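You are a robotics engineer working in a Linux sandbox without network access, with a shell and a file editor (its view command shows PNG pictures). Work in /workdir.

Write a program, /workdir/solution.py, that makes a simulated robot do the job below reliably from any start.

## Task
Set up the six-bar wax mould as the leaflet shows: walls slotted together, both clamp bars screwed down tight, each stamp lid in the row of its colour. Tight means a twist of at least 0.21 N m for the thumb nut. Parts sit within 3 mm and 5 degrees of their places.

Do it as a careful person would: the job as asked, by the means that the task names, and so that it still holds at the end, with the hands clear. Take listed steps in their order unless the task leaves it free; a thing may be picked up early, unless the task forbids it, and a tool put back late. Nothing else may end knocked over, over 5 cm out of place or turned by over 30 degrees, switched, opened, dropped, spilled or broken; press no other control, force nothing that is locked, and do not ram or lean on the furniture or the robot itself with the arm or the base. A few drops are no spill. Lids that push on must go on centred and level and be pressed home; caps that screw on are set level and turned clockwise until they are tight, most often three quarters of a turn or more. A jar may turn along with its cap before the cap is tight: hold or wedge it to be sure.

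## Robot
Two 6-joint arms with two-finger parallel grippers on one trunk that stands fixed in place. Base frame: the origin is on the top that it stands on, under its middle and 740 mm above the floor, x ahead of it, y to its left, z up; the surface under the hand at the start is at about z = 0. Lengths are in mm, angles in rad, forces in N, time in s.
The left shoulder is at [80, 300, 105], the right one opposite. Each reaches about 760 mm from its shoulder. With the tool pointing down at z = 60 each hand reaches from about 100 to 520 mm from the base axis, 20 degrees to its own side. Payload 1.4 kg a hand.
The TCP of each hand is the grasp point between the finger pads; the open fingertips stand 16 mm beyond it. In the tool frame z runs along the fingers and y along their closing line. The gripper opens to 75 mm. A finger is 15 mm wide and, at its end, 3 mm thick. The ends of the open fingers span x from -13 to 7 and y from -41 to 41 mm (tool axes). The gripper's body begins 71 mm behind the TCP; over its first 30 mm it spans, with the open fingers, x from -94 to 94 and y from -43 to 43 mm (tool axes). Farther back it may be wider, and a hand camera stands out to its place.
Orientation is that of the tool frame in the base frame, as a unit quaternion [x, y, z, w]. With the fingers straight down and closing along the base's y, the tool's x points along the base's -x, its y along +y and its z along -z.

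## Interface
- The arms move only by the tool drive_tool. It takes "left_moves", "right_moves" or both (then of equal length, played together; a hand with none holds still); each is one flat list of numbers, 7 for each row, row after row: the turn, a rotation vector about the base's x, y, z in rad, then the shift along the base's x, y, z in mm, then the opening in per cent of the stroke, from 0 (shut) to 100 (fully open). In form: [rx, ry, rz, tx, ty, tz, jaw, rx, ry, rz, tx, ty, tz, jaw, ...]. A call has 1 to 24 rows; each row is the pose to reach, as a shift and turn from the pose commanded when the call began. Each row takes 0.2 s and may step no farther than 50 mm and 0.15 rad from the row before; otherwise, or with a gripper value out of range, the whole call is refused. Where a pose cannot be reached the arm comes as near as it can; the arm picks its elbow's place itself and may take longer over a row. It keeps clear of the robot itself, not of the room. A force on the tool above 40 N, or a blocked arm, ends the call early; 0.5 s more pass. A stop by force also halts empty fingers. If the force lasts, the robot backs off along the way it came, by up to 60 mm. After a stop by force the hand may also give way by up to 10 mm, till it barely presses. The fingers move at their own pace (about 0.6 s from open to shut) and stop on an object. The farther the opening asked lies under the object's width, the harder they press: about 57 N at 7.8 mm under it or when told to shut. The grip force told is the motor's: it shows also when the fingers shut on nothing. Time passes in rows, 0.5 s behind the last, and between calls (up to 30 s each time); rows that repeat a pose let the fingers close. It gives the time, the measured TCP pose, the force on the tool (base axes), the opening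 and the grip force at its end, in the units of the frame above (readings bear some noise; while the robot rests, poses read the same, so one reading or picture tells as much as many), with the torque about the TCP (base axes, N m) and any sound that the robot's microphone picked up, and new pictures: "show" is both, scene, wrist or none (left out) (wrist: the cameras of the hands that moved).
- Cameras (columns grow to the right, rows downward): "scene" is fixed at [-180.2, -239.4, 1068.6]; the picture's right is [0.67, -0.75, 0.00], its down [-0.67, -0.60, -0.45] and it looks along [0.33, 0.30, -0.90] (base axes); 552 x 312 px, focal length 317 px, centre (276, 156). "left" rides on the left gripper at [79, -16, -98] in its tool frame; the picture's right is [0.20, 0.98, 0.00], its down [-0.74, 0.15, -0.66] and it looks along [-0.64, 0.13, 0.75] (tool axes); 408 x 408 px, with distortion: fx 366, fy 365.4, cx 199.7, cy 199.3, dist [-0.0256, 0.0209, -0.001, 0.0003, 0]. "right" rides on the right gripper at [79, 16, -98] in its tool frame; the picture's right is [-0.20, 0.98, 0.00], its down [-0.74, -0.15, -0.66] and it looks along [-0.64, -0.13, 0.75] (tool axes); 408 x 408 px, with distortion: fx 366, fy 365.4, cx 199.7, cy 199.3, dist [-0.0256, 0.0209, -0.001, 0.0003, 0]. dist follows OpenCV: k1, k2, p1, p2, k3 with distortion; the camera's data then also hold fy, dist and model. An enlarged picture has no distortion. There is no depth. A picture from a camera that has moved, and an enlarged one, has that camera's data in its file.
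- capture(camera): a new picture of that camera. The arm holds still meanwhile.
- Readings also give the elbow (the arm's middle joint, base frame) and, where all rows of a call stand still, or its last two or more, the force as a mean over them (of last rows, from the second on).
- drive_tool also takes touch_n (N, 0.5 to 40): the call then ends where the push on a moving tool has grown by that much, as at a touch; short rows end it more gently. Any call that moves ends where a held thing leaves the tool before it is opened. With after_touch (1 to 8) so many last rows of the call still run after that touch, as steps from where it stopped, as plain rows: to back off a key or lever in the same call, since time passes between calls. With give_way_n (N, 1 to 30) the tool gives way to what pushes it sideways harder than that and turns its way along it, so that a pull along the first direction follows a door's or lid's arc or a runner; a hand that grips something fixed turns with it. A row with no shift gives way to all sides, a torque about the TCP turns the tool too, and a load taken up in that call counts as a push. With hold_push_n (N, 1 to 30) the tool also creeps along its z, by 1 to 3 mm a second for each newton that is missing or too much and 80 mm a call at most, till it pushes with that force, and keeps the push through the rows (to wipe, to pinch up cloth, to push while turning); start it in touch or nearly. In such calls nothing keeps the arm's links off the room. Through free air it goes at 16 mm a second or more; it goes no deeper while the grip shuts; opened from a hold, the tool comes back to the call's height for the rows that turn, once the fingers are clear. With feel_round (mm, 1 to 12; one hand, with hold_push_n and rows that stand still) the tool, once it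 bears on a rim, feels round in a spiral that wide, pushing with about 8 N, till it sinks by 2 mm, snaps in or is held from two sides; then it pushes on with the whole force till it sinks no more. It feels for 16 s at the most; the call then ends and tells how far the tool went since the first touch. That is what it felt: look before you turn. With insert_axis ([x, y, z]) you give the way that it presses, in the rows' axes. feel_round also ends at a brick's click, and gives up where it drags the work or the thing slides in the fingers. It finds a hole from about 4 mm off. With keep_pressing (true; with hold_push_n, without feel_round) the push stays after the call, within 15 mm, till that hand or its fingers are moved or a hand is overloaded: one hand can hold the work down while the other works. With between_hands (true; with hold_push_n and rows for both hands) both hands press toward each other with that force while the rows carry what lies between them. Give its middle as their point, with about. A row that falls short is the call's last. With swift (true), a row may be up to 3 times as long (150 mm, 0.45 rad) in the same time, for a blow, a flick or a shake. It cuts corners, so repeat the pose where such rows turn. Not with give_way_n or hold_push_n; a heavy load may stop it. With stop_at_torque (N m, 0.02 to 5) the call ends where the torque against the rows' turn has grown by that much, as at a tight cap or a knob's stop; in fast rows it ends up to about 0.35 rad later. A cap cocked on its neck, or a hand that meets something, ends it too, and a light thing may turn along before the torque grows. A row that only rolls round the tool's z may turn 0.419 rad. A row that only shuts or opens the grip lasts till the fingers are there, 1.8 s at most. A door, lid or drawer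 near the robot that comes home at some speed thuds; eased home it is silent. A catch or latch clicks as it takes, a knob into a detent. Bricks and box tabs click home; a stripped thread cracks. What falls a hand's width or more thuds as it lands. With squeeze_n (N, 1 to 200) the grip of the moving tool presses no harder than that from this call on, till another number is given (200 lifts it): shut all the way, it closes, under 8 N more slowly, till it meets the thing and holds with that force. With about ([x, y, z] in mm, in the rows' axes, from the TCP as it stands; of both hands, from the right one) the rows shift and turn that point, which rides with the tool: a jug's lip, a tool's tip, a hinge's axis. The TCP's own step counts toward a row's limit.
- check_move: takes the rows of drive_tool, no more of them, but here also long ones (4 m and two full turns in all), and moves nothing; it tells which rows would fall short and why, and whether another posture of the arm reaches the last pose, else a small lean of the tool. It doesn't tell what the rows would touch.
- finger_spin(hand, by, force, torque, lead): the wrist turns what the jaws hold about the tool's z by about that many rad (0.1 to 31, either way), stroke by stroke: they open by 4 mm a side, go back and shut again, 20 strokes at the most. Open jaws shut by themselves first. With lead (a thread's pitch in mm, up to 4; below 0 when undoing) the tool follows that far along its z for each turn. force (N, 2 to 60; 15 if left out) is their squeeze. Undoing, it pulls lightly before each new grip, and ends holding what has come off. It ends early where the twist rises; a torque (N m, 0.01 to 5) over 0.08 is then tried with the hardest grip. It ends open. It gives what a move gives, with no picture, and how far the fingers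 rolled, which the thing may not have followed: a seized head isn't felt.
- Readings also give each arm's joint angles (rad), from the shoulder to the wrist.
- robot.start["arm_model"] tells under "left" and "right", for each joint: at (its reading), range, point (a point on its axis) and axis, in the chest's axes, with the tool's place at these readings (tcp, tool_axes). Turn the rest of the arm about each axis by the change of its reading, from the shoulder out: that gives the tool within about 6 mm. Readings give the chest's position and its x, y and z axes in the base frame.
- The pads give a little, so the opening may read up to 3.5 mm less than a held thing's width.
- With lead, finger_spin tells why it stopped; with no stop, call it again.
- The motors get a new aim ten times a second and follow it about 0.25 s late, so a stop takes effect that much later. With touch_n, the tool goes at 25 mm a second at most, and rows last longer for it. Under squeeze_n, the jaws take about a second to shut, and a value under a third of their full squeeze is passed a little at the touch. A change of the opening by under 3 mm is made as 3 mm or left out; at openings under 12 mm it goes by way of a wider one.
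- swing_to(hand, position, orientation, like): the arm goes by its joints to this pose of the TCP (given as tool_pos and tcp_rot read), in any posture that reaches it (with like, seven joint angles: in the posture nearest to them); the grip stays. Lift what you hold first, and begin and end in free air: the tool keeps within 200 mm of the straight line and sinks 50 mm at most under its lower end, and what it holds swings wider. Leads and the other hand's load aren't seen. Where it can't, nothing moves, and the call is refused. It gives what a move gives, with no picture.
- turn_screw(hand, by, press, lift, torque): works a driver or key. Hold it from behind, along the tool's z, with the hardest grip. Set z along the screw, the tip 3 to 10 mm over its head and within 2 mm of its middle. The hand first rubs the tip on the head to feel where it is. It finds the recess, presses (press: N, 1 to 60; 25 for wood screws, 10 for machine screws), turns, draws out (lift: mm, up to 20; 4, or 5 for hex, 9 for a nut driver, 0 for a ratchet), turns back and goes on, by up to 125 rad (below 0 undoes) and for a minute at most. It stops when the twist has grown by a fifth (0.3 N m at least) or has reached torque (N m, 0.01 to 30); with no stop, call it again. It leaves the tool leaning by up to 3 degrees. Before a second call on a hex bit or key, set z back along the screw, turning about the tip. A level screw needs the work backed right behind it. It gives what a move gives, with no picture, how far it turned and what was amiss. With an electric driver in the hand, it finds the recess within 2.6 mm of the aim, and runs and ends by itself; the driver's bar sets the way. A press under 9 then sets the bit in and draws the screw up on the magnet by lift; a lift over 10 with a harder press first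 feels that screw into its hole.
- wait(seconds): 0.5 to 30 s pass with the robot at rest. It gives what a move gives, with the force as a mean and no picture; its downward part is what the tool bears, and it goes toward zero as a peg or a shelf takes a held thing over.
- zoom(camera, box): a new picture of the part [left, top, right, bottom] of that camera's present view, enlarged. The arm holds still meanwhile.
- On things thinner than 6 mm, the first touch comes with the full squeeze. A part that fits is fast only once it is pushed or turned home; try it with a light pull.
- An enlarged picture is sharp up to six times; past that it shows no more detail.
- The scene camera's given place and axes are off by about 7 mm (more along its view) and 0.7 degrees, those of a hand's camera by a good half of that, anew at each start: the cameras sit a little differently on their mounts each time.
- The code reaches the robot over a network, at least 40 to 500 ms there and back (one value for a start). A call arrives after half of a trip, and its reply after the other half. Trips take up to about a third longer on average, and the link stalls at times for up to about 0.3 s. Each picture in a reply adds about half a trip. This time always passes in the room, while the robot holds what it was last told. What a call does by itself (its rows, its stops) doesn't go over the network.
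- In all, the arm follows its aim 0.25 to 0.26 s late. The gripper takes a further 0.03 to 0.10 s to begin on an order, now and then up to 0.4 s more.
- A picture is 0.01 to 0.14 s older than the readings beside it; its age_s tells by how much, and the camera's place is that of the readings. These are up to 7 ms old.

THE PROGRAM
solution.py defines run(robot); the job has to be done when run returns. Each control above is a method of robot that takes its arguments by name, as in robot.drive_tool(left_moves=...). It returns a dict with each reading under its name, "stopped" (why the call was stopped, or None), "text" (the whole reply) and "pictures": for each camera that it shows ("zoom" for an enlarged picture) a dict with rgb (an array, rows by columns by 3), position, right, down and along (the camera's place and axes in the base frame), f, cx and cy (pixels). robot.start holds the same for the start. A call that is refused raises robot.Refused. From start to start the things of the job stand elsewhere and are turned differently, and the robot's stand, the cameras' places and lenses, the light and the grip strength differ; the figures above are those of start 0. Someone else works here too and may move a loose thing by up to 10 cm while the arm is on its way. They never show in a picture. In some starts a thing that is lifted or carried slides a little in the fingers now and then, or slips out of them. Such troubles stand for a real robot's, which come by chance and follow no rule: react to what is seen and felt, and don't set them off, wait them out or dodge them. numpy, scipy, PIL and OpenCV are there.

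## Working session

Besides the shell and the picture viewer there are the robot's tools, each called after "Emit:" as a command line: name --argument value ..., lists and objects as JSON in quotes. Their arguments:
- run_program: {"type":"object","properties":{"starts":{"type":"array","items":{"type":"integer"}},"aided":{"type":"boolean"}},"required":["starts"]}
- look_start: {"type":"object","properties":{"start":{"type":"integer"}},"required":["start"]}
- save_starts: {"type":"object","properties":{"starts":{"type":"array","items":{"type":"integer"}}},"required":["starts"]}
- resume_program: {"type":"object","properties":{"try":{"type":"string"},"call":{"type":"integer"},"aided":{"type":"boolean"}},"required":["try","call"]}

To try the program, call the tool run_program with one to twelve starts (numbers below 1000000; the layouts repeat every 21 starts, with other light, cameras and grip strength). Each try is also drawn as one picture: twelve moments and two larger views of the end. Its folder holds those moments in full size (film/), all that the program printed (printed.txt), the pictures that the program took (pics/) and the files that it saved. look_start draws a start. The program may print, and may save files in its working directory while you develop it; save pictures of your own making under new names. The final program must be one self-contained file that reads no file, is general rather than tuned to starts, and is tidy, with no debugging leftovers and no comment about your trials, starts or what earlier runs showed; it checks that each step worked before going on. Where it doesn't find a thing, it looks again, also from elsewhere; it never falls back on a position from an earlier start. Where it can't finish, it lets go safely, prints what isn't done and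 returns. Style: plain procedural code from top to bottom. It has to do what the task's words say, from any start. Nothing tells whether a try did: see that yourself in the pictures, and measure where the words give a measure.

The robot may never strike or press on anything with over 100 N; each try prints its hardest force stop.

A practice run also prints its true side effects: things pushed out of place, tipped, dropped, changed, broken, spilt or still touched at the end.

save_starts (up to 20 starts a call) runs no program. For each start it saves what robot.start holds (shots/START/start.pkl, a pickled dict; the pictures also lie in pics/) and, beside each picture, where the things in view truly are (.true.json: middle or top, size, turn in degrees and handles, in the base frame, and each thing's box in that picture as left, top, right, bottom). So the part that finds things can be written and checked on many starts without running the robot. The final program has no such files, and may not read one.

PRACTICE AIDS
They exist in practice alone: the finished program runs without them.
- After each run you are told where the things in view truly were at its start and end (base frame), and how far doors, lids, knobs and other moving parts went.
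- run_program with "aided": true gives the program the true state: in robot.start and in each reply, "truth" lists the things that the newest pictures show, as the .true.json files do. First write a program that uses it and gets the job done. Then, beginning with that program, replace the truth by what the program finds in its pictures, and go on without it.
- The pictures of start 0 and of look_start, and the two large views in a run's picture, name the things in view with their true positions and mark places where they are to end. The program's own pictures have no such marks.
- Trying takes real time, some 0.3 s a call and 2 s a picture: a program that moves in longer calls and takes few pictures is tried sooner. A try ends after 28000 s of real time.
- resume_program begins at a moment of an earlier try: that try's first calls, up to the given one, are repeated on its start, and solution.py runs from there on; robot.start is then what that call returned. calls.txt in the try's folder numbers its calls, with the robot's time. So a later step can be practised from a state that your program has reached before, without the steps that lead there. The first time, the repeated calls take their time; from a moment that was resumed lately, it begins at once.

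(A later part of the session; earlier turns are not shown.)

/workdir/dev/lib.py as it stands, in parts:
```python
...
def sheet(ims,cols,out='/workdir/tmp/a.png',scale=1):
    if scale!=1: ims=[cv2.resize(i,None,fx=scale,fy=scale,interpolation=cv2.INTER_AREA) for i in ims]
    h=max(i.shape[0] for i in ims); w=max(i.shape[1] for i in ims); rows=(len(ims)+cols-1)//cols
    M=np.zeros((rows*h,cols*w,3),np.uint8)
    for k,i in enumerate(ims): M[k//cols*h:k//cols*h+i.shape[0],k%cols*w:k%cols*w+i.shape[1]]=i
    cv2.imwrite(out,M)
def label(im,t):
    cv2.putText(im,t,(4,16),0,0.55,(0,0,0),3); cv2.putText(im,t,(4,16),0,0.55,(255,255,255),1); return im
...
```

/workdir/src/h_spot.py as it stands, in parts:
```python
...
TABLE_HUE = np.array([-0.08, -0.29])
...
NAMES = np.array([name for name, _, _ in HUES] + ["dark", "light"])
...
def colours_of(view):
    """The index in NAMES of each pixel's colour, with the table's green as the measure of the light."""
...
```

Emit:
run_program --starts '[133,134,135,136,137,138,139,140,141,142,143,144]'

```text
start 133: the program ran to its end; ended at 2211 s after 1501 calls; force stops 0; side effects: none; picture: runs/058_start133/film.png
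truly, at the start (base frame, mm): long mould wall middle [376.0, 212.0, 21.0], turned 0.0 degrees; long mould wall middle [376.0, 248.0, 21.0], turned 0.0 degrees; long mould wall middle [376.0, 284.0, 21.0], turned 0.0 degrees; short mould wall middle [484.0, 503.0, 14.0], turned 173.0 degrees; short mould wall middle [376.0, 356.0, 18.0], turned 0.0 degrees; short mould wall middle [376.0, 392.0, 18.0], turned 0.0 degrees; short mould wall middle [376.0, 428.0, 18.0], turned 0.0 degrees; clamp bar middle [177.0, 27.0, 6.0], turned -90.0 degrees; clamp bar middle [245.0, 2.0, 6.0], turned -93.0 degrees; stamp lid middle [303.0, -252.0, 16.0], turned 63.0 degrees; stamp lid middle [187.0, -395.0, 16.0], turned 67.0 degrees; stamp lid middle [375.0, -374.0, 16.0], turned -76.0 degrees; stamp lid middle [148.0, -203.0, 16.0], turned 2.0 degrees; stamp lid middle [460.0, -259.0, 16.0], turned -30.0 degrees; stamp lid middle [549.0, -398.0, 16.0], turned -26.0 degrees; thumb nut middle [303.0, -367.0, 9.0], turned 84.0 degrees
truly, at the end (base frame, mm): long mould wall middle [464.0, 0.0, 27.0], turned -90.0 degrees; long mould wall middle [338.0, 0.0, 27.0], turned -90.0 degrees; long mould wall middle [401.0, 0.0, 27.0], turned -90.0 degrees; short mould wall middle [401.0, -135.0, 30.0], turned -180.0 degrees; short mould wall middle [401.0, -44.0, 30.0], turned 0.0 degrees; short mould wall middle [401.0, 45.0, 30.0], turned 0.0 degrees; short mould wall middle [401.0, 135.0, 30.0], turned 0.0 degrees; clamp bar middle [479.0, -1.0, 44.0], turned -90.0 degrees; clamp bar middle [323.0, 1.0, 44.0], turned -90.0 degrees; stamp lid middle [432.0, 91.0, 54.0], turned 90.0 degrees; stamp lid middle [369.0, 90.0, 54.0], turned 90.0 degrees; stamp lid middle [432.0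, 1.0, 54.0], turned -90.0 degrees; stamp lid middle [369.0, 0.0, 54.0], turned 90.0 degrees; stamp lid middle [432.0, -90.0, 54.0], turned -90.0 degrees; stamp lid middle [369.0, -90.0, 54.0], turned 90.0 degrees; thumb nut middle [479.0, 0.0, 59.0], turned 59.0 degrees
The mould is set up.

start 134: the program ran to its end; ended at 1998 s after 1248 calls; force stops 0; side effects: none; picture: runs/058_start134/film.png
truly, at the start (base frame, mm): long mould wall middle [376.0, 412.0, 21.0], turned 0.0 degrees; long mould wall middle [376.0, 448.0, 21.0], turned 0.0 degrees; long mould wall middle [376.0, 484.0, 21.0], turned 0.0 degrees; short mould wall middle [376.0, 556.0, 18.0], turned 0.0 degrees; short mould wall middle [376.0, 592.0, 18.0], turned 0.0 degrees; clamp bar middle [119.0, 65.0, 6.0], turned 89.0 degrees; clamp bar middle [248.0, 220.0, 6.0], turned -90.0 degrees; stamp lid middle [494.0, -27.0, 16.0], turned -82.0 degrees; stamp lid middle [315.0, -261.0, 16.0], turned -2.0 degrees; stamp lid middle [274.0, -35.0, 16.0], turned -16.0 degrees; stamp lid middle [378.0, -22.0, 16.0], turned 102.0 degrees; stamp lid middle [646.0, -90.0, 16.0], turned -5.0 degrees; thumb nut middle [183.0, -169.0, 9.0], turned 4.0 degrees; thumb nut middle [470.0, -134.0, 9.0], turned -117.0 degrees; leaflet middle [659.0, 172.0, 133.0], turned -92.0 degrees
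truly, at the end (base frame, mm): long mould wall middle [464.0, 200.0, 27.0], turned 90.0 degrees; long mould wall middle [401.0, 200.0, 27.0], turned -90.0 degrees; long mould wall middle [338.0, 200.0, 27.0], turned -90.0 degrees; short mould wall middle [401.0, 335.0, 30.0], turned 180.0 degrees; short mould wall middle [401.0, 65.0, 30.0], turned 0.0 degrees; short mould wall middle [401.0, 155.0, 30.0], turned 0.0 degrees; short mould wall middle [401.0, 245.0, 30.0], turned 0.0 degrees; clamp bar middle [323.0, 199.0, 44.0], turned 89.0 degrees; clamp bar middle [479.0, 200.0, 44.0], turned 90.0 degrees; stamp lid middle [432.0, 290.0, 54.0], turned 90.0 degrees; stamp lid middle [370.0, 291.0, 54.0], turned -90.0 degrees; stamp lid middle [369.0, 200.0, 54.0], turned 90.0 degrees; stamp lid middle [432.0, 200.0, 54.0], turned -90.0 degrees; stamp lid middle [432.0, 111.0, 54.0], turned -90.0 degrees; stamp lid middle [369.0, 109.0, 54.0], turned 90.0 degrees; thumb nut middle [479.0, 200.0, 58.0], turned 36.0 degrees
The mould is set up.

start 135: the program ran to its end; ended at 2207 s after 1699 calls; force stops 0; side effects: none; picture: runs/058_start135/film.png
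truly, at the start (base frame, mm): long mould wall middle [376.0, 212.0, 21.0], turned 0.0 degrees; long mould wall middle [376.0, 248.0, 21.0], turned 0.0 degrees; long mould wall middle [376.0, 284.0, 21.0], turned 0.0 degrees; short mould wall middle [376.0, 320.0, 18.0], turned 0.0 degrees; short mould wall middle [147.0, 155.0, 14.0], turned 73.0 degrees; short mould wall middle [376.0, 392.0, 18.0], turned 0.0 degrees; short mould wall middle [376.0, 428.0, 18.0], turned 0.0 degrees; clamp bar middle [215.0, 22.0, 6.0], turned -90.0 degrees; clamp bar middle [262.0, 8.0, 6.0], turned -91.0 degrees; stamp lid middle [283.0, -416.0, 16.0], turned -177.0 degrees; stamp lid middle [162.0, -383.0, 16.0], turned -173.0 degrees; stamp lid middle [520.0, -389.0, 16.0], turned -75.0 degrees; stamp lid middle [257.0, -214.0, 16.0], turned -41.0 degrees; stamp lid middle [379.0, -235.0, 16.0], turned -88.0 degrees; stamp lid middle [529.0, -273.0, 16.0], turned 91.0 degrees; thumb nut middle [58.0, -173.0, 9.0], turned -145.0 degrees
truly, at the end (base frame, mm): long mould wall middle [464.0, 0.0, 27.0], turned -90.0 degrees; long mould wall middle [339.0, 0.0, 27.0], turned -90.0 degrees; long mould wall middle [401.0, 0.0, 27.0], turned -90.0 degrees; short mould wall middle [402.0, -45.0, 30.0], turned 0.0 degrees; short mould wall middle [402.0, -135.0, 30.0], turned 0.0 degrees; short mould wall middle [402.0, 45.0, 30.0], turned 0.0 degrees; clamp bar middle [324.0, 1.0, 44.0], turned -90.0 degrees; clamp bar middle [479.0, 0.0, 44.0], turned -90.0 degrees; stamp lid middle [433.0, 91.0, 54.0], turned -90.0 degrees; stamp lid middle [370.0, 91.0, 54.0], turned 90.0 degrees; stamp lid middle [370.0, 0.0, 54.0], turned -90.0 degrees; stamp lid middle [433.0, 0.0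, 54.0], turned -90.0 degrees; stamp lid middle [433.0, -90.0, 54.0], turned 90.0 degrees; stamp lid middle [370.0, -90.0, 54.0], turned -90.0 degrees; thumb nut middle [323.0, 0.0, 59.0], turned -98.0 degrees; thumb nut middle [479.0, 0.0, 59.0], turned 28.0 degrees
The mould is set up.

start 136: the program ran to its end; ended at 2137 s after 1099 calls; force stops 0; side effects: none; picture: runs/058_start136/film.png
truly, at the start (base frame, mm): long mould wall middle [376.0, 412.0, 21.0], turned 0.0 degrees; long mould wall middle [376.0, 448.0, 21.0], turned 0.0 degrees; long mould wall middle [376.0, 484.0, 21.0], turned 0.0 degrees; short mould wall middle [376.0, 520.0, 18.0], turned 0.0 degrees; short mould wall middle [376.0, 556.0, 18.0], turned 0.0 degrees; short mould wall middle [266.0, 676.0, 14.0], turned -170.0 degrees; short mould wall middle [376.0, 628.0, 18.0], turned 0.0 degrees; clamp bar middle [184.0, 205.0, 6.0], turned -102.0 degrees; clamp bar middle [258.0, 216.0, 6.0], turned -91.0 degrees; stamp lid middle [396.0, -46.0, 16.0], turned -94.0 degrees; stamp lid middle [313.0, -191.0, 16.0], turned -103.0 degrees; stamp lid middle [673.0, -166.0, 16.0], turned -63.0 degrees; stamp lid middle [280.0, -50.0, 16.0], turned -58.0 degrees; stamp lid middle [524.0, -147.0, 16.0], turned 76.0 degrees; stamp lid middle [412.0, -304.0, 16.0], turned -150.0 degrees; thumb nut middle [189.0, -38.0, 9.0], turned -159.0 degrees
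truly, at the end (base frame, mm): long mould wall middle [464.0, 200.0, 27.0], turned 90.0 degrees; long mould wall middle [401.0, 200.0, 27.0], turned -90.0 degrees; long mould wall middle [338.0, 200.0, 27.0], turned -90.0 degrees; short mould wall middle [402.0, 65.0, 30.0], turned 0.0 degrees; short mould wall middle [402.0, 155.0, 30.0], turned 0.0 degrees; short mould wall middle [402.0, 245.0, 30.0], turned 180.0 degrees; short mould wall middle [402.0, 335.0, 30.0], turned 0.0 degrees; clamp bar middle [323.0, 200.0, 44.0], turned -90.0 degrees; clamp bar middle [479.0, 199.0, 44.0], turned -90.0 degrees; stamp lid middle [433.0, 290.0, 54.0], turned 90.0 degrees; stamp lid middle [370.0, 291.0, 54.0], turned -91.0 degrees; stamp lid middle [370.0, 200.0, 54.0], turned 90.0 degrees; stamp lid middle [432.0, 200.0, 54.0], turned -90.0 degrees; stamp lid middle [370.0, 111.0, 54.0], turned 90.0 degrees; stamp lid middle [432.0, 110.0, 54.0], turned -90.0 degrees; thumb nut middle [479.0, 200.0, 59.0], turned -104.0 degrees
The mould is set up.

start 137: the program ran to its end; ended at 2326 s after 2104 calls; force stops 0; side effects: none; picture: runs/058_start137/film.png
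truly, at the start (base frame, mm): long mould wall middle [376.0, 212.0, 21.0], turned 0.0 degrees; long mould wall middle [376.0, 248.0, 21.0], turned 0.0 degrees; long mould wall middle [376.0, 284.0, 21.0], turned 0.0 degrees; short mould wall middle [346.0, 503.0, 14.0], turned -144.0 degrees; short mould wall middle [376.0, 356.0, 18.0], turned 0.0 degrees; short mould wall middle [376.0, 392.0, 18.0], turned 0.0 degrees; short mould wall middle [376.0, 428.0, 18.0], turned 0.0 degrees; clamp bar middle [109.0, 67.0, 6.0], turned -98.0 degrees; clamp bar middle [221.0, -10.0, 6.0], turned -103.0 degrees; stamp lid middle [498.0, -257.0, 16.0], turned -98.0 degrees; stamp lid middle [244.0, -432.0, 16.0], turned 156.0 degrees; stamp lid middle [486.0, -500.0, 16.0], turned -20.0 degrees; stamp lid middle [254.0, -243.0, 16.0], turned 14.0 degrees; stamp lid middle [407.0, -236.0, 16.0], turned -82.0 degrees; stamp lid middle [368.0, -369.0, 16.0], turned -42.0 degrees; thumb nut middle [116.0, -184.0, 9.0], turned 134.0 degrees
truly, at the end (base frame, mm): long mould wall middle [464.0, 0.0, 27.0], turned -90.0 degrees; long mould wall middle [338.0, 0.0, 27.0], turned -90.0 degrees; long mould wall middle [401.0, 0.0, 27.0], turned -90.0 degrees; short mould wall middle [401.0, 135.0, 30.0], turned 180.0 degrees; short mould wall middle [402.0, -135.0, 30.0], turned 0.0 degrees; clamp bar middle [323.0, -1.0, 44.0], turned -90.0 degrees; clamp bar middle [479.0, 0.0, 44.0], turned -90.0 degrees; stamp lid middle [433.0, 90.0, 54.0], turned -90.0 degrees; stamp lid middle [369.0, 90.0, 54.0], turned 90.0 degrees; stamp lid middle [369.0, 0.0, 54.0], turned -90.0 degrees; stamp lid middle [432.0, 0.0, 54.0], turned -90.0 degrees; stamp lid middle [432.0, -89.0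, 54.0], turned -90.0 degrees; stamp lid middle [369.0, -89.0, 54.0], turned 90.0 degrees; thumb nut middle [323.0, 0.0, 58.0], turned 125.0 degrees; thumb nut middle [479.0, 0.0, 58.0], turned 73.0 degrees
The mould is set up.

start 138: the program ran to its end; ended at 2398 s after 1343 calls; force stops 0; side effects: none; picture: runs/058_start138/film.png
truly, at the start (base frame, mm): long mould wall middle [376.0, 212.0, 21.0], turned 0.0 degrees; long mould wall middle [376.0, 248.0, 21.0], turned 0.0 degrees; long mould wall middle [376.0, 284.0, 21.0], turned 0.0 degrees; short mould wall middle [376.0, 320.0, 18.0], turned 0.0 degrees; short mould wall middle [376.0, 356.0, 18.0], turned 0.0 degrees; short mould wall middle [330.0, 518.0, 14.0], turned -29.0 degrees; short mould wall middle [376.0, 428.0, 18.0], turned 0.0 degrees; clamp bar middle [169.0, 25.0, 6.0], turned -90.0 degrees; clamp bar middle [231.0, 8.0, 6.0], turned -100.0 degrees; stamp lid middle [483.0, -283.0, 16.0], turned -101.0 degrees; stamp lid middle [314.0, -395.0, 16.0], turned 179.0 degrees; stamp lid middle [165.0, -404.0, 16.0], turned -16.0 degrees; stamp lid middle [281.0, -271.0, 16.0], turned -81.0 degrees; stamp lid middle [386.0, -284.0, 16.0], turned -85.0 degrees; stamp lid middle [582.0, -448.0, 16.0], turned 118.0 degrees; thumb nut middle [338.0, -506.0, 9.0], turned 119.0 degrees
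truly, at the end (base frame, mm): long mould wall middle [464.0, 0.0, 27.0], turned -90.0 degrees; long mould wall middle [338.0, 0.0, 27.0], turned -90.0 degrees; long mould wall middle [402.0, 0.0, 27.0], turned -90.0 degrees; short mould wall middle [402.0, -44.0, 30.0], turned 0.0 degrees; short mould wall middle [402.0, 46.0, 30.0], turned 0.0 degrees; short mould wall middle [402.0, 135.0, 30.0], turned 0.0 degrees; short mould wall middle [402.0, -135.0, 30.0], turned 0.0 degrees; clamp bar middle [479.0, 0.0, 44.0], turned -90.0 degrees; clamp bar middle [323.0, -1.0, 44.0], turned -90.0 degrees; stamp lid middle [433.0, 91.0, 54.0], turned -90.0 degrees; stamp lid middle [370.0, 90.0, 54.0], turned 90.0 degrees; stamp lid middle [370.0, 1.0, 54.0], turned -90.0 degrees; stamp lid middle [433.0, 1.0, 54.0], turned 90.0 degrees; stamp lid middle [433.0, -89.0, 54.0], turned 90.0 degrees; stamp lid middle [370.0, -89.0, 54.0], turned 91.0 degrees; thumb nut middle [479.0, 0.0, 59.0], turned -166.0 degrees
The mould is set up.

start 139: the program ran to its end; ended at 2717 s after 1910 calls; force stops 0; side effects: none; picture: runs/058_start139/film.png
truly, at the start (base frame, mm): long mould wall middle [326.0, 362.0, 21.0], turned 0.0 degrees; long mould wall middle [326.0, 398.0, 21.0], turned 0.0 degrees; long mould wall middle [326.0, 434.0, 21.0], turned 0.0 degrees; short mould wall middle [326.0, 470.0, 18.0], turned 0.0 degrees; short mould wall middle [326.0, 506.0, 18.0], turned 0.0 degrees; short mould wall middle [326.0, 542.0, 18.0], turned 0.0 degrees; short mould wall middle [170.0, 633.0, 14.0], turned -143.0 degrees; clamp bar middle [148.0, 162.0, 6.0], turned -86.0 degrees; clamp bar middle [205.0, 172.0, 6.0], turned -90.0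 degrees; stamp lid middle [458.0, -129.0, 16.0], turned 146.0 degrees; stamp lid middle [37.0, -125.0, 16.0], turned 135.0 degrees; stamp lid middle [333.0, -358.0, 16.0], turned -166.0 degrees; stamp lid middle [336.0, -100.0, 16.0], turned 179.0 degrees; stamp lid middle [199.0, -122.0, 16.0], turned -151.0 degrees; stamp lid middle [467.0, -300.0, 16.0], turned 15.0 degrees; thumb nut middle [32.0, 155.0, 9.0], turned 104.0 degrees
truly, at the end (base frame, mm): long mould wall middle [414.0, 150.0, 27.0], turned -90.0 degrees; long mould wall middle [351.0, 150.0, 27.0], turned -90.0 degrees; long mould wall middle [288.0, 150.0, 27.0], turned -90.0 degrees; short mould wall middle [352.0, 105.0, 30.0], turned 0.0 degrees; short mould wall middle [351.0, 285.0, 30.0], turned 0.0 degrees; short mould wall middle [351.0, 195.0, 30.0], turned 180.0 degrees; clamp bar middle [273.0, 150.0, 44.0], turned 90.0 degrees; clamp bar middle [429.0, 150.0, 44.0], turned 90.0 degrees; stamp lid middle [320.0, 241.0, 54.0], turned 90.0 degrees; stamp lid middle [382.0, 240.0, 54.0], turned -90.0 degrees; stamp lid middle [320.0, 151.0, 54.0], turned -91.0 degrees; stamp lid middle [382.0, 150.0, 54.0], turned -90.0 degrees; stamp lid middle [383.0, 60.0, 54.0], turned 90.0 degrees; stamp lid middle [320.0, 60.0, 54.0], turned 90.0 degrees; thumb nut middle [273.0, 150.0, 58.0], turned -85.0 degrees; thumb nut middle [429.0, 150.0, 58.0], turned -84.0 degrees
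The mould is set up.

start 140: the program ran to its end; ended at 1911 s after 1219 calls; force stops 0; side effects: none; picture: runs/058_start140/film.png
truly, at the start (base frame, mm): long mould wall middle [376.0, 212.0, 21.0], turned 0.0 degrees; long mould wall middle [376.0, 248.0, 21.0], turned 0.0 degrees; long mould wall middle [376.0, 284.0, 21.0], turned 0.0 degrees; short mould wall middle [376.0, 320.0, 18.0], turned 0.0 degrees; short mould wall middle [376.0, 356.0, 18.0], turned 0.0 degrees; short mould wall middle [376.0, 392.0, 18.0], turned 0.0 degrees; short mould wall middle [291.0, 487.0, 14.0], turned 173.0 degrees; clamp bar middle [178.0, 141.0, 6.0], turned 95.0 degrees; clamp bar middle [261.0, -6.0, 6.0], turned -90.0 degrees; stamp lid middle [476.0, -250.0, 16.0], turned -95.0 degrees; stamp lid middle [156.0, -64.0, 16.0], turned 161.0 degrees; stamp lid middle [380.0, -244.0, 16.0], turned -88.0 degrees; stamp lid middle [389.0, -409.0, 16.0], turned -35.0 degrees; stamp lid middle [277.0, -247.0, 16.0], turned -94.0 degrees; stamp lid middle [545.0, -364.0, 16.0], turned -90.0 degrees; thumb nut middle [76.0, 40.0, 9.0], turned -178.0 degrees
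truly, at the end (base frame, mm): long mould wall middle [464.0, 0.0, 27.0], turned -90.0 degrees; long mould wall middle [338.0, 0.0, 27.0], turned -90.0 degrees; long mould wall middle [401.0, 0.0, 27.0], turned -90.0 degrees; short mould wall middle [402.0, 45.0, 30.0], turned 0.0 degrees; short mould wall middle [402.0, 135.0, 30.0], turned 0.0 degrees; short mould wall middle [402.0, -135.0, 30.0], turned -180.0 degrees; clamp bar middle [323.0, 0.0, 44.0], turned 90.0 degrees; clamp bar middle [479.0, -1.0, 44.0], turned -90.0 degrees; stamp lid middle [369.0, 90.0, 54.0], turned 90.0 degrees; stamp lid middle [433.0, 90.0, 54.0], turned -90.0 degrees; stamp lid middle [433.0, 1.0, 54.0], turned 90.0 degrees; stamp lid middle [370.0, 0.0, 54.0], turned -90.0 degrees; stamp lid middle [433.0, -89.0, 54.0], turned -90.0 degrees; stamp lid middle [369.0, -89.0, 54.0], turned 90.0 degrees; thumb nut middle [323.0, 0.0, 59.0], turned 66.0 degrees; thumb nut middle [479.0, 0.0, 59.0], turned -42.0 degrees
The mould is set up.

start 141: the program ran to its end; ended at 2667 s after 1839 calls; force stops 0; side effects: none; picture: runs/058_start141/film.png
truly, at the start (base frame, mm): long mould wall middle [376.0, 412.0, 21.0], turned 0.0 degrees; long mould wall middle [376.0, 448.0, 21.0], turned 0.0 degrees; long mould wall middle [376.0, 484.0, 21.0], turned 0.0 degrees; short mould wall middle [376.0, 520.0, 18.0], turned 0.0 degrees; short mould wall middle [376.0, 556.0, 18.0], turned 0.0 degrees; short mould wall middle [305.0, 681.0, 14.0], turned 10.0 degrees; short mould wall middle [376.0, 628.0, 18.0], turned 0.0 degrees; clamp bar middle [189.0, 199.0, 6.0], turned -93.0 degrees; clamp bar middle [250.0, 231.0, 6.0], turned -86.0 degrees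; stamp lid middle [495.0, -83.0, 16.0], turned -72.0 degrees; stamp lid middle [125.0, -156.0, 16.0], turned -67.0 degrees; stamp lid middle [322.0, -208.0, 16.0], turned -16.0 degrees; stamp lid middle [297.0, -49.0, 16.0], turned -85.0 degrees; stamp lid middle [391.0, -76.0, 16.0], turned -96.0 degrees; stamp lid middle [534.0, -216.0, 16.0], turned -47.0 degrees; thumb nut middle [228.0, 15.0, 9.0], turned -102.0 degrees
truly, at the end (base frame, mm): long mould wall middle [464.0, 200.0, 27.0], turned 90.0 degrees; long mould wall middle [401.0, 200.0, 27.0], turned -90.0 degrees; long mould wall middle [338.0, 200.0, 27.0], turned -90.0 degrees; short mould wall middle [401.0, 155.0, 30.0], turned 0.0 degrees; short mould wall middle [401.0, 245.0, 30.0], turned 0.0 degrees; short mould wall middle [400.0, 65.0, 30.0], turned 0.0 degrees; short mould wall middle [376.0, 628.0, 18.0], turned 0.0 degrees; clamp bar middle [189.0, 199.0, 6.0], turned -93.0 degrees; clamp bar middle [250.0, 231.0, 6.0], turned -86.0 degrees; stamp lid middle [125.0, -156.0, 16.0], turned -67.0 degrees; stamp lid middle [322.0, -208.0, 16.0], turned -16.0 degrees; stamp lid middle [297.0, -49.0, 16.0], turned -85.0 degrees; stamp lid middle [391.0, -76.0, 16.0], turned -96.0 degrees; stamp lid middle [534.0, -216.0, 16.0], turned -47.0 degrees; thumb nut middle [228.0, 15.0, 9.0], turned -102.0 degrees; thumb nut middle [104.0, 42.0, 9.0], turned -152.0 degrees
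Not in place: 1 x short wall, 2 x bar, 2 x nut, 6 x lid

start 142: the program ran to its end; ended at 2349 s after 1401 calls; force stops 0; side effects: none; picture: runs/058_start142/film.png
truly, at the start (base frame, mm): long mould wall middle [376.0, 212.0, 21.0], turned 0.0 degrees; long mould wall middle [376.0, 248.0, 21.0], turned 0.0 degrees; long mould wall middle [376.0, 284.0, 21.0], turned 0.0 degrees; short mould wall middle [376.0, 320.0, 18.0], turned 0.0 degrees; short mould wall middle [376.0, 356.0, 18.0], turned 0.0 degrees; short mould wall middle [376.0, 392.0, 18.0], turned 0.0 degrees; short mould wall middle [303.0, 477.0, 14.0], turned 0.0 degrees; clamp bar middle [204.0, 20.0, 6.0], turned -105.0 degrees; clamp bar middle [130.0, -180.0, 6.0], turned 177.0 degrees; stamp lid middle [640.0, -332.0, 16.0], turned 50.0 degrees; stamp lid middle [181.0, -368.0, 16.0], turned -168.0 degrees; stamp lid middle [399.0, -349.0, 16.0], turned -87.0 degrees; stamp lid middle [267.0, -256.0, 16.0], turned -162.0 degrees; stamp lid middle [429.0, -229.0, 16.0], turned 61.0 degrees; stamp lid middle [410.0, -496.0, 16.0], turned 8.0 degrees; leaflet middle [644.0, -41.0, 133.0], turned -96.0 degrees
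truly, at the end (base frame, mm): long mould wall middle [464.0, 0.0, 27.0], turned -90.0 degrees; long mould wall middle [338.0, 0.0, 27.0], turned -90.0 degrees; long mould wall middle [401.0, 0.0, 27.0], turned -90.0 degrees; short mould wall middle [401.0, 46.0, 30.0], turned 0.0 degrees; short mould wall middle [401.0, 136.0, 30.0], turned 0.0 degrees; clamp bar middle [479.0, -1.0, 44.0], turned -90.0 degrees; clamp bar middle [323.0, 1.0, 44.0], turned -90.0 degrees; stamp lid middle [432.0, 90.0, 54.0], turned 90.0 degrees; stamp lid middle [369.0, 91.0, 54.0], turned 90.0 degrees; stamp lid middle [369.0, 0.0, 54.0], turned -90.0 degrees; stamp lid middle [432.0, 1.0, 54.0], turned 90.0 degrees; stamp lid middle [433.0, -90.0, 54.0], turned 90.0 degrees; stamp lid middle [370.0, -89.0, 54.0], turned -89.0 degrees; thumb nut middle [479.0, 0.0, 59.0], turned -99.0 degrees; thumb nut middle [323.0, 0.0, 59.0], turned 163.0 degrees
The mould is set up.

start 143: the program ran to its end; ended at 2507 s after 1576 calls; force stops 0; side effects: none; picture: runs/058_start143/film.png
truly, at the start (base frame, mm): long mould wall middle [276.0, 212.0, 21.0], turned 0.0 degrees; long mould wall middle [276.0, 248.0, 21.0], turned 0.0 degrees; long mould wall middle [276.0, 284.0, 21.0], turned 0.0 degrees; short mould wall middle [276.0, 320.0, 18.0], turned 0.0 degrees; short mould wall middle [276.0, 356.0, 18.0], turned 0.0 degrees; short mould wall middle [276.0, 392.0, 18.0], turned 0.0 degrees; short mould wall middle [212.0, 485.0, 14.0], turned 21.0 degrees; clamp bar middle [87.0, -3.0, 6.0], turned -83.0 degrees; clamp bar middle [156.0, 19.0, 6.0], turned -87.0 degrees; stamp lid middle [398.0, -229.0, 16.0], turned -91.0 degrees; stamp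 lid middle [366.0, -356.0, 16.0], turned -167.0 degrees; stamp lid middle [219.0, -411.0, 16.0], turned -161.0 degrees; stamp lid middle [320.0, -229.0, 16.0], turned -86.0 degrees; stamp lid middle [540.0, -401.0, 16.0], turned 68.0 degrees; thumb nut middle [202.0, -304.0, 9.0], turned 25.0 degrees; leaflet middle [550.0, -35.0, 133.0], turned -88.0 degrees
truly, at the end (base frame, mm): long mould wall middle [301.0, 0.0, 27.0], turned -90.0 degrees; long mould wall middle [238.0, 0.0, 27.0], turned -90.0 degrees; long mould wall middle [364.0, 0.0, 27.0], turned -90.0 degrees; short mould wall middle [302.0, -45.0, 30.0], turned 0.0 degrees; short mould wall middle [302.0, 45.0, 30.0], turned 0.0 degrees; short mould wall middle [302.0, 135.0, 30.0], turned 0.0 degrees; short mould wall middle [301.0, -135.0, 30.0], turned 180.0 degrees; clamp bar middle [223.0, -1.0, 44.0], turned -90.0 degrees; clamp bar middle [379.0, 1.0, 44.0], turned -90.0 degrees; stamp lid middle [270.0, 90.0, 54.0], turned -90.0 degrees; stamp lid middle [270.0, 0.0, 54.0], turned -90.0 degrees; stamp lid middle [333.0, 0.0, 54.0], turned -90.0 degrees; stamp lid middle [333.0, -90.0, 54.0], turned -90.0 degrees; stamp lid middle [269.0, -90.0, 54.0], turned -90.0 degrees; thumb nut middle [223.0, 0.0, 59.0], turned 78.0 degrees; thumb nut middle [379.0, 0.0, 59.0], turned 151.0 degrees
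The mould is set up.

start 144: the program ran to its end; ended at 1961 s after 1074 calls; force stops 0; side effects: none; picture: runs/058_start144/film.png
truly, at the start (base frame, mm): long mould wall middle [376.0, 512.0, 21.0], turned 0.0 degrees; long mould wall middle [376.0, 548.0, 21.0], turned 0.0 degrees; long mould wall middle [376.0, 584.0, 21.0], turned 0.0 degrees; short mould wall middle [376.0, 620.0, 18.0], turned 0.0 degrees; short mould wall middle [464.0, 842.0, 14.0], turned 131.0 degrees; short mould wall middle [376.0, 692.0, 18.0], turned 0.0 degrees; short mould wall middle [376.0, 728.0, 18.0], turned 0.0 degrees; clamp bar middle [126.0, 467.0, 6.0], turned -175.0 degrees; clamp bar middle [254.0, 237.0, 6.0], turned 95.0 degrees; stamp lid middle [511.0, -16.0, 16.0], turned 6.0 degrees; stamp lid middle [231.0, -161.0, 16.0], turned -156.0 degrees; stamp lid middle [353.0, -154.0, 16.0], turned -73.0 degrees; stamp lid middle [230.0, -13.0, 16.0], turned -38.0 degrees; stamp lid middle [134.0, 126.0, 16.0], turned -109.0 degrees; stamp lid middle [644.0, -59.0, 16.0], turned 139.0 degrees; thumb nut middle [339.0, 25.0, 9.0], turned 130.0 degrees
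truly, at the end (base frame, mm): long mould wall middle [464.0, 300.0, 27.0], turned -90.0 degrees; long mould wall middle [401.0, 300.0, 27.0], turned 90.0 degrees; long mould wall middle [338.0, 300.0, 27.0], turned 90.0 degrees; short mould wall middle [400.0, 165.0, 30.0], turned 0.0 degrees; short mould wall middle [401.0, 255.0, 30.0], turned -180.0 degrees; short mould wall middle [376.0, 692.0, 18.0], turned 0.0 degrees; short mould wall middle [376.0, 728.0, 18.0], turned 0.0 degrees; clamp bar middle [126.0, 467.0, 6.0], turned -175.0 degrees; clamp bar middle [254.0, 237.0, 6.0], turned 95.0 degrees; stamp lid middle [511.0, -16.0, 16.0], turned 6.0 degrees; stamp lid middle [231.0, -161.0, 16.0], turned -156.0 degrees; stamp lid middle [353.0, -154.0, 16.0], turned -73.0 degrees; stamp lid middle [230.0, -13.0, 16.0], turned -38.0 degrees; stamp lid middle [134.0, 126.0, 16.0], turned -109.0 degrees; stamp lid middle [644.0, -59.0, 16.0], turned 139.0 degrees; thumb nut middle [339.0, 25.0, 9.0], turned 130.0 degrees
Not in place: 2 x short wall, 2 x bar, 2 x nut, 6 x lid
```

View /workdir/runs/058_start141/film.png

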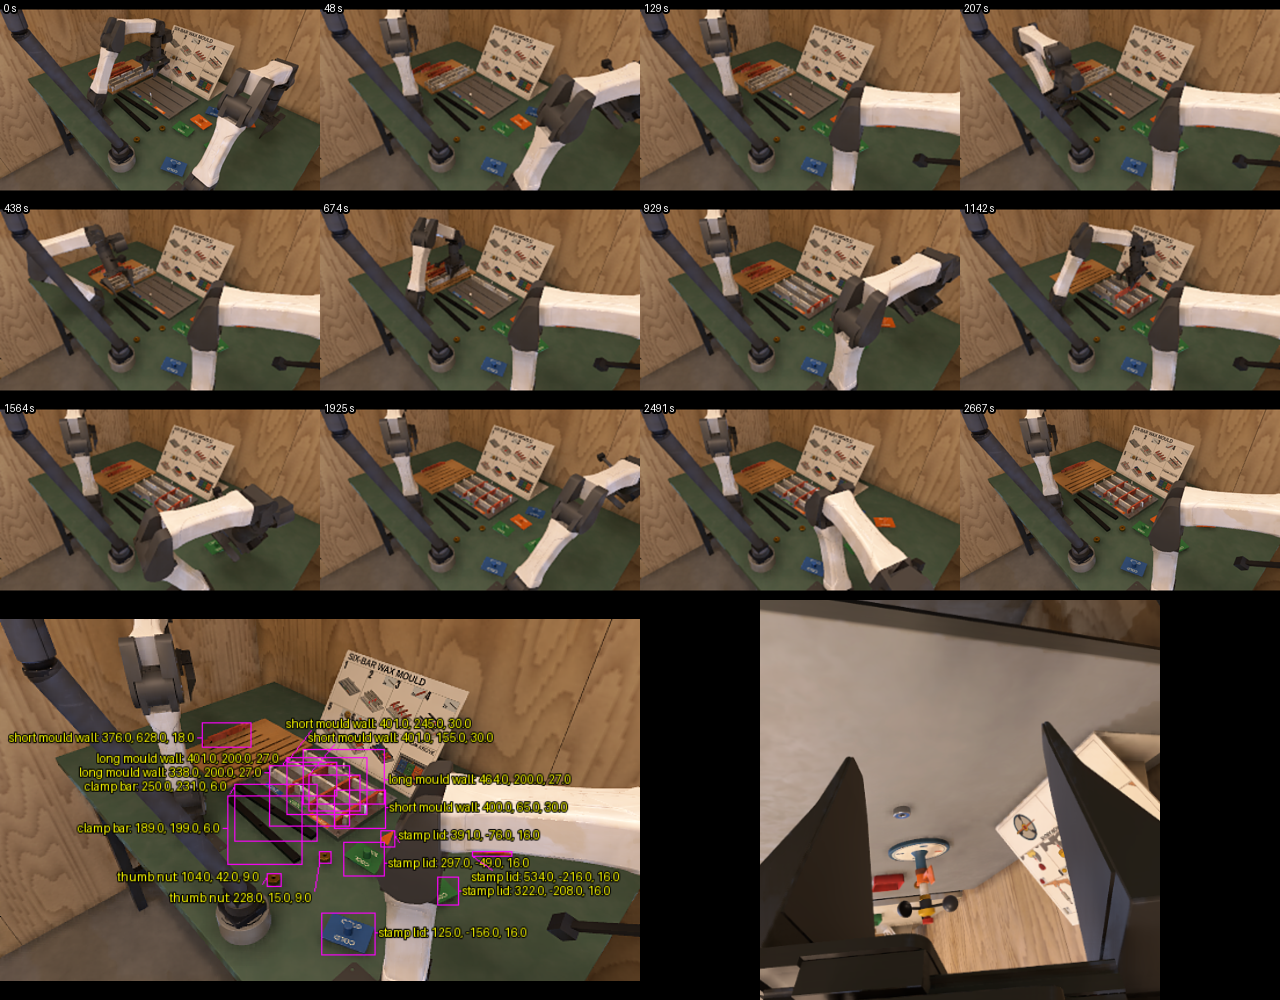

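```bash
cd /workdir; ls runs/058_start141 runs/058_start141/film; ls runs/058_start141/pics | wc -l; awk '{print $2,$3,$4}' runs/058_start141/calls.txt | head -3; head -3 runs/058_start141/calls.txt | cut -c1-200; for s in 141 144; do echo $s; grep -oE "drive_tool|check_move|capture|wait" runs/058_start$s/calls.txt | uniq -c | awk '{n+=$1; if ($1>12) print n-$1, n, $2}' | tr '\n' ';'; echo; done
```

```text
runs/058_start141:
calls.txt
film
film.png
pics
printed.txt
solution.py

runs/058_start141/film:
00_0s.png
01_48s.png
02_129s.png
03_207s.png
04_438s.png
05_674s.png
06_929s.png
07_1142s.png
08_1564s.png
09_1925s.png
10_2491s.png
11_2667s.png
1138
0.1 s capture
0.2 s capture
3.9 s drive_tool
1 0.1 s capture
2 0.2 s capture
3 3.9 s drive_tool
141

144
```

```bash
cd /workdir; ls runs/058_start141/pics | head -8 | tr '\n' ' '; cat > tmp/c1.py <<'EOF'
import sys,json,glob; sys.path.insert(0,'dev')
from lib import *
PAL=dict(table=(40,80,40),grey=(128,128,128),blue=(255,0,0),green=(0,255,0),wood=(60,120,170),red=(0,0,255),orange=(0,140,255),brass=(0,255,255),dark=(30,30,30),light=(255,255,255))
def cls(rgb):
    v={'rgb':rgb}; c=colours_of(v); return np.array([PAL[n] for n in NAMES],np.uint8)[c]
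if __name__=='__main__':
    ims=[]
    for run in sys.argv[1:]:
        fs=sorted(glob.glob(f'runs/{run}/pics/*left.png'))[:30]
        sc=[]
        for f in fs:
            im=cv2.imread(f); c=colours_of({'rgb':im[:,:,::-1].copy()}); sc.append(np.isin(NAMES[c],['red']).sum())
        for k in np.argsort(sc)[::-1][:2]:
            im=cv2.imread(fs[k]); ims+=[label(im.copy(),fs[k][9:]),cls(im[:,:,::-1].copy())]
    sheet(ims,4,scale=0.9)
EOF
python3 tmp/c1.py 058_start141 058_start144
```

```text
000_left.json 000_left.png 000_right.json 000_right.png 000_scene.json 000_scene.png 001_left.json 001_left.png 
```

View /workdir/tmp/a.png

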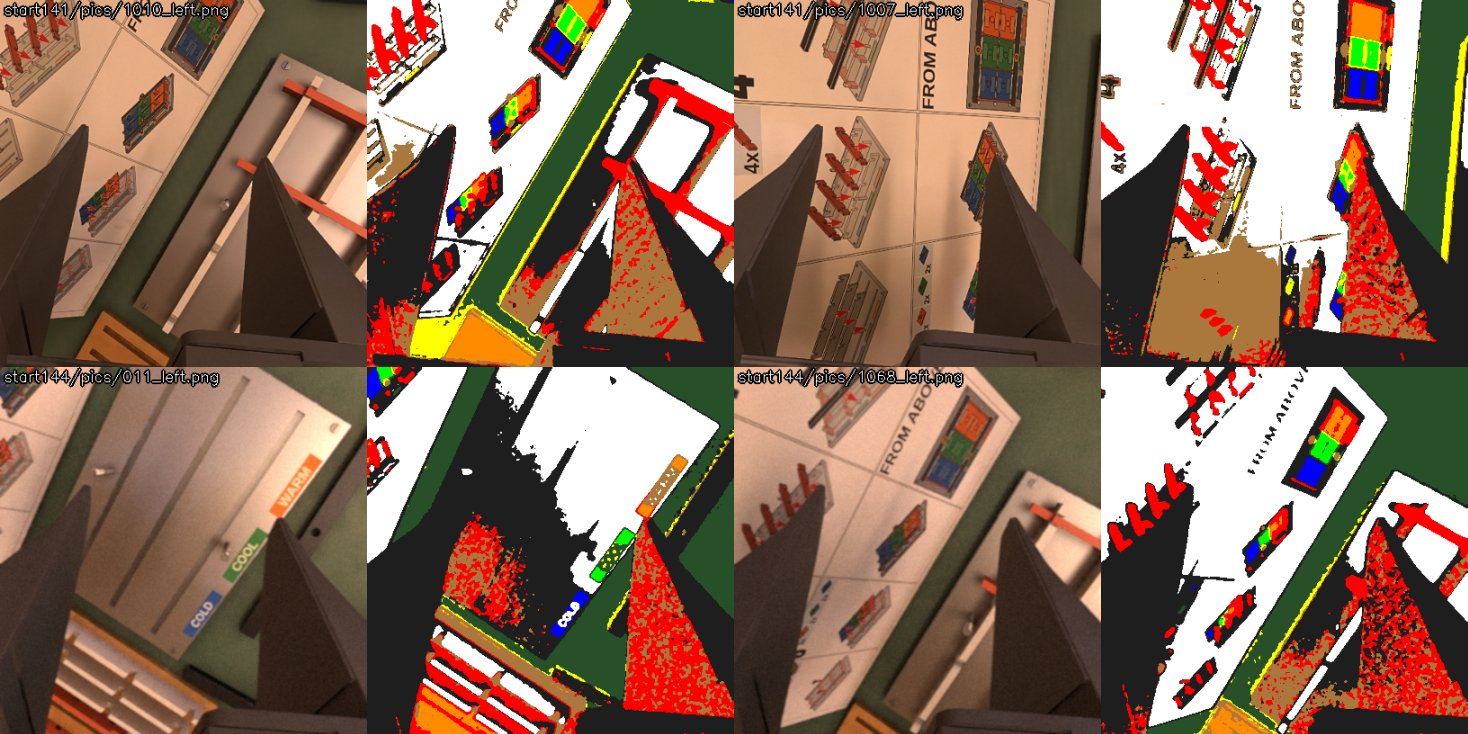

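```bash
cd /workdir; cat > tmp/c2.py <<'EOF'
import sys,json,glob,re; sys.path.insert(0,'dev')
from lib import *
def hues(rgb):
    level=np.log(cv2.GaussianBlur(rgb.astype(np.float32),(0,0),1.0)+3); return level[...,::2]-level[...,1:2],level[...,1]
runs={}
for r in sorted(glob.glob('runs/0[3-5]*_start*')):
    if os.path.exists(r+'/pics/000_left.png') : runs[int(r.split('start')[1])]=r
out=[]
for s,r in sorted(runs.items()):
    row=[]
    for cam in ('left','right'):
        fs=sorted(glob.glob(f'{r}/pics/0[0-9][0-9]_{cam}.png'))[:10]
        H=[];L=[]
        for f in fs:
            h,l=hues(cv2.imread(f)[:250,:,::-1]); H.append(h[::4,::4].reshape(-1,2)); L.append(l[::4,::4].ravel())
        H=np.vstack(H);L=np.concatenate(L); ok=(L>3.4)
        c=TABLE_HUE.copy()
        for rad in (.25,.2,.15,.12,.1,.1,.1):
            m=ok&(np.linalg.norm(H-c,axis=1)<rad)
            if m.sum(): c=np.median(H[m],axis=0)
        row+=[*c,m.mean(),np.exp(np.median(L[m])) if m.any() else 0]
    out.append([s]+row)
out=np.array(out); np.set_printoptions(linewidth=200)
d=np.maximum(np.linalg.norm(out[:,1:3]-TABLE_HUE,axis=1),np.linalg.norm(out[:,5:7]-TABLE_HUE,axis=1))
print(len(out)); print(out[np.argsort(-d)[:22]]); print(np.quantile(out[:,1:],[0,.1,.5,.9,1],axis=0))
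EOF
python3 tmp/c2.py
```

```text
79
[[  9.     0.19  -0.23   0.16 189.11  -0.06  -0.33   0.68 108.25]
 [  0.     0.13  -0.15   0.64 116.71  -0.1   -0.29   0.88 133.45]
 [ 72.     0.11  -0.13   0.46 142.64  -0.04  -0.31   0.49  87.21]
 [ 74.     0.14  -0.17   0.16 151.28  -0.08  -0.29   0.49  77.65]
 [141.     0.08  -0.37   0.22  75.14  -0.05  -0.31   0.6   99.43]
 [144.     0.06  -0.35   0.2   94.96  -0.1   -0.28   0.61  99.98]
 [110.    -0.04  -0.29   0.2  100.95   0.05  -0.36   0.49  87.3 ]
 [107.    -0.17  -0.25   0.38  93.77  -0.1   -0.26   0.51  93.43]
 [ 60.    -0.04  -0.3    0.27  85.77  -0.01  -0.35   0.59  86.06]
 [103.    -0.06  -0.33   0.36  90.02  -0.    -0.34   0.55  87.02]
 [ 97.    -0.11  -0.21   0.21  76.37  -0.05  -0.27   0.56  93.  ]
 [ 53.    -0.    -0.32   0.04  61.03  -0.09  -0.33   0.5   81.4 ]
 [128.    -0.03  -0.33   0.39  88.5   -0.02  -0.34   0.55  89.5 ]
 [ 63.    -0.04  -0.33   0.16  68.1   -0.03  -0.35   0.61  91.09]
 [140.    -0.04  -0.29   0.17  95.7   -0.01  -0.33   0.5  106.43]
 [105.    -0.    -0.29   0.18  83.08  -0.08  -0.24   0.58  98.04]
 [111.    -0.02  -0.3    0.21  96.97  -0.01  -0.32   0.53  82.22]
 [ 79.    -0.03  -0.29   0.21 106.54  -0.02  -0.33   0.51  84.35]
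 [142.    -0.01  -0.28   0.19 117.    -0.05  -0.29   0.49  90.31]
 [ 83.    -0.01  -0.3    0.19  95.55  -0.07  -0.3    0.48  88.92]
 [ 51.    -0.05  -0.23   0.18  89.28  -0.1   -0.22   0.53  86.77]
 [139.    -0.01  -0.31   0.19  67.23  -0.06  -0.3    0.5   89.24]]
[[ -0.17  -0.37   0.04  61.03  -0.12  -0.36   0.38  77.65]
 [ -0.09  -0.33   0.17  76.13  -0.1   -0.33   0.47  86.24]
 [ -0.05  -0.29   0.21  93.77  -0.06  -0.29   0.52  93.85]
 [ -0.01  -0.23   0.38 109.97  -0.02  -0.25   0.6  107.81]
 [  0.19  -0.13   0.64 189.11   0.05  -0.22   0.88 133.45]]
```

Emit:
save_starts --starts '[200,201,202,203,204,205,206,207,208,209,210,211,212,213,214,215,216,217,218,219]'

```text
shots/200: start.pkl, pics/000_scene.true.json, pics/000_right.true.json, pics/000_left.true.json
shots/201: start.pkl, pics/000_scene.true.json, pics/000_right.true.json, pics/000_left.true.json
shots/202: start.pkl, pics/000_scene.true.json, pics/000_right.true.json, pics/000_left.true.json
shots/203: start.pkl, pics/000_scene.true.json, pics/000_right.true.json, pics/000_left.true.json
shots/204: start.pkl, pics/000_scene.true.json, pics/000_right.true.json, pics/000_left.true.json
shots/205: start.pkl, pics/000_scene.true.json, pics/000_right.true.json, pics/000_left.true.json
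shots/206: start.pkl, pics/000_scene.true.json, pics/000_right.true.json, pics/000_left.true.json
shots/207: start.pkl, pics/000_scene.true.json, pics/000_right.true.json, pics/000_left.true.json
shots/208: start.pkl, pics/000_scene.true.json, pics/000_right.true.json, pics/000_left.true.json
shots/209: start.pkl, pics/000_scene.true.json, pics/000_right.true.json, pics/000_left.true.json
shots/210: start.pkl, pics/000_scene.true.json, pics/000_right.true.json, pics/000_left.true.json
shots/211: start.pkl, pics/000_scene.true.json, pics/000_right.true.json, pics/000_left.true.json
shots/212: start.pkl, pics/000_scene.true.json, pics/000_right.true.json, pics/000_left.true.json
shots/213: start.pkl, pics/000_scene.true.json, pics/000_right.true.json, pics/000_left.true.json
shots/214: start.pkl, pics/000_scene.true.json, pics/000_right.true.json, pics/000_left.true.json
shots/215: start.pkl, pics/000_scene.true.json, pics/000_right.true.json, pics/000_left.true.json
shots/216: start.pkl, pics/000_scene.true.json, pics/000_right.true.json, pics/000_left.true.json
shots/217: start.pkl, pics/000_scene.true.json, pics/000_right.true.json, pics/000_left.true.json
shots/218: start.pkl, pics/000_scene.true.json, pics/000_right.true.json, pics/000_left.true.json
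shots/219: start.pkl, pics/000_scene.true.json, pics/000_right.true.json, pics/000_left.true.json
```

```bash
cd /workdir; ls runs/*/views.pkl | sed 's/runs.//; s/.views.pkl//' | tr '\n' ' '; ls dev tmp/*.py | tr '\n' ' '; cat tmp/t90.py
```

```text
012_start0 013_start0 013_start13 013_start17 013_start18 013_start2 013_start20 013_start3 013_start30 013_start5 013_start8 037_start13 037_start17 037_start2 037_start9 038_start1 038_start10 038_start13 038_start17 038_start2 038_start3 038_start5 038_start9 040_start42 040_start44 040_start48 040_start49 040_start50 040_start51 040_start54 040_start55 040_start56 040_start59 040_start60 044_start63 044_start67 044_start72 044_start76 044_start78 044_start79 044_start80 044_start81 044_start82 044_start83 046_start100 046_start101 046_start102 046_start103 046_start88 046_start93 046_start95 046_start97 050_start105 050_start106 050_start107 050_start108 050_start109 050_start110 050_start111 050_start112 050_start113 050_start114 050_start115 050_start116 056_start117 056_start118 056_start119 056_start120 056_start121 056_start122 056_start123 056_start124 056_start125 056_start127 056_start128 056_start132 tmp/b.py tmp/b_fit_log.py tmp/bp.py tmp/built.py tmp/c1.py tmp/c2.py tmp/final_058.py tmp/kin.py tmp/lst.py tmp/mm.py tmp/mont.py tmp/t1.py tmp/t10.py tmp/t11.py tmp/t12.py tmp/t13.py tmp/t14.py tmp/t15.py tmp/t16.py tmp/t17.py tmp/t18.py tmp/t19.py tmp/t2.py tmp/t20.py tmp/t21.py tmp/t3.py tmp/t30.py tmp/t31.py tmp/t32.py tmp/t33.py tmp/t34.py tmp/t35.py tmp/t36.py tmp/t37.py tmp/t4.py tmp/t40.py tmp/t41.py tmp/t42.py tmp/t43.py tmp/t44.py tmp/t45.py tmp/t46.py tmp/t47.py tmp/t48.py tmp/t49.py tmp/t5.py tmp/t50.py tmp/t51.py tmp/t52.py tmp/t53.py tmp/t54.py tmp/t55.py tmp/t56.py tmp/t57.py tmp/t58.py tmp/t59.py tmp/t6.py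 tmp/t60.py tmp/t61.py tmp/t7.py tmp/t70.py tmp/t71.py tmp/t72.py tmp/t73.py tmp/t74.py tmp/t75.py tmp/t8.py tmp/t80.py tmp/t9.py tmp/t90.py tmp/t91.py tmp/t92.py tmp/t93.py tmp/t94.py tmp/tidy1.py  dev: __pycache__ base.py build.py ed.py lg.sh lib.py nutflip.py rec.py whole.py import sys; sys.path.insert(0,'/workdir/dev')
from lib import *
import lib
run=sys.argv[1]; P=np.array([float(sys.argv[2]),float(sys.argv[3]),9.])
V=pickle.load(open(f'/workdir/runs/{run}/views.pkl','rb'))
ims=[]
for i,v in enumerate(V):
    u=project(v,P[None])[0]
    if (u>0).all() and (u<408).all():
        im=np.ascontiguousarray(v['rgb'][:,:,::-1]); cv2.circle(im,tuple(int(x) for x in u),22,(0,0,255),1); ims.append(label(im,'%d %s'%(i,v['arm']['hand'])))
print(len(V),len(ims))
sheet(ims[:6],3)
```

Emit:
save_starts --starts '[220,221,222,223,224,225,226,227,228,229,230,231,232,233,234,235,236,237,238,239]'

```text
shots/220: start.pkl, pics/000_scene.true.json, pics/000_right.true.json, pics/000_left.true.json
shots/221: start.pkl, pics/000_scene.true.json, pics/000_right.true.json, pics/000_left.true.json
shots/222: start.pkl, pics/000_scene.true.json, pics/000_right.true.json, pics/000_left.true.json
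shots/223: start.pkl, pics/000_scene.true.json, pics/000_right.true.json, pics/000_left.true.json
shots/224: start.pkl, pics/000_scene.true.json, pics/000_right.true.json, pics/000_left.true.json
shots/225: start.pkl, pics/000_scene.true.json, pics/000_right.true.json, pics/000_left.true.json
shots/226: start.pkl, pics/000_scene.true.json, pics/000_right.true.json, pics/000_left.true.json
shots/227: start.pkl, pics/000_scene.true.json, pics/000_right.true.json, pics/000_left.true.json
shots/228: start.pkl, pics/000_scene.true.json, pics/000_right.true.json, pics/000_left.true.json
shots/229: start.pkl, pics/000_scene.true.json, pics/000_right.true.json, pics/000_left.true.json
shots/230: start.pkl, pics/000_scene.true.json, pics/000_right.true.json, pics/000_left.true.json
shots/231: start.pkl, pics/000_scene.true.json, pics/000_right.true.json, pics/000_left.true.json
shots/232: start.pkl, pics/000_scene.true.json, pics/000_right.true.json, pics/000_left.true.json
shots/233: start.pkl, pics/000_scene.true.json, pics/000_right.true.json, pics/000_left.true.json
shots/234: start.pkl, pics/000_scene.true.json, pics/000_right.true.json, pics/000_left.true.json
shots/235: start.pkl, pics/000_scene.true.json, pics/000_right.true.json, pics/000_left.true.json
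shots/236: start.pkl, pics/000_scene.true.json, pics/000_right.true.json, pics/000_left.true.json
shots/237: start.pkl, pics/000_scene.true.json, pics/000_right.true.json, pics/000_left.true.json
shots/238: start.pkl, pics/000_scene.true.json, pics/000_right.true.json, pics/000_left.true.json
shots/239: start.pkl, pics/000_scene.true.json, pics/000_right.true.json, pics/000_left.true.json
```

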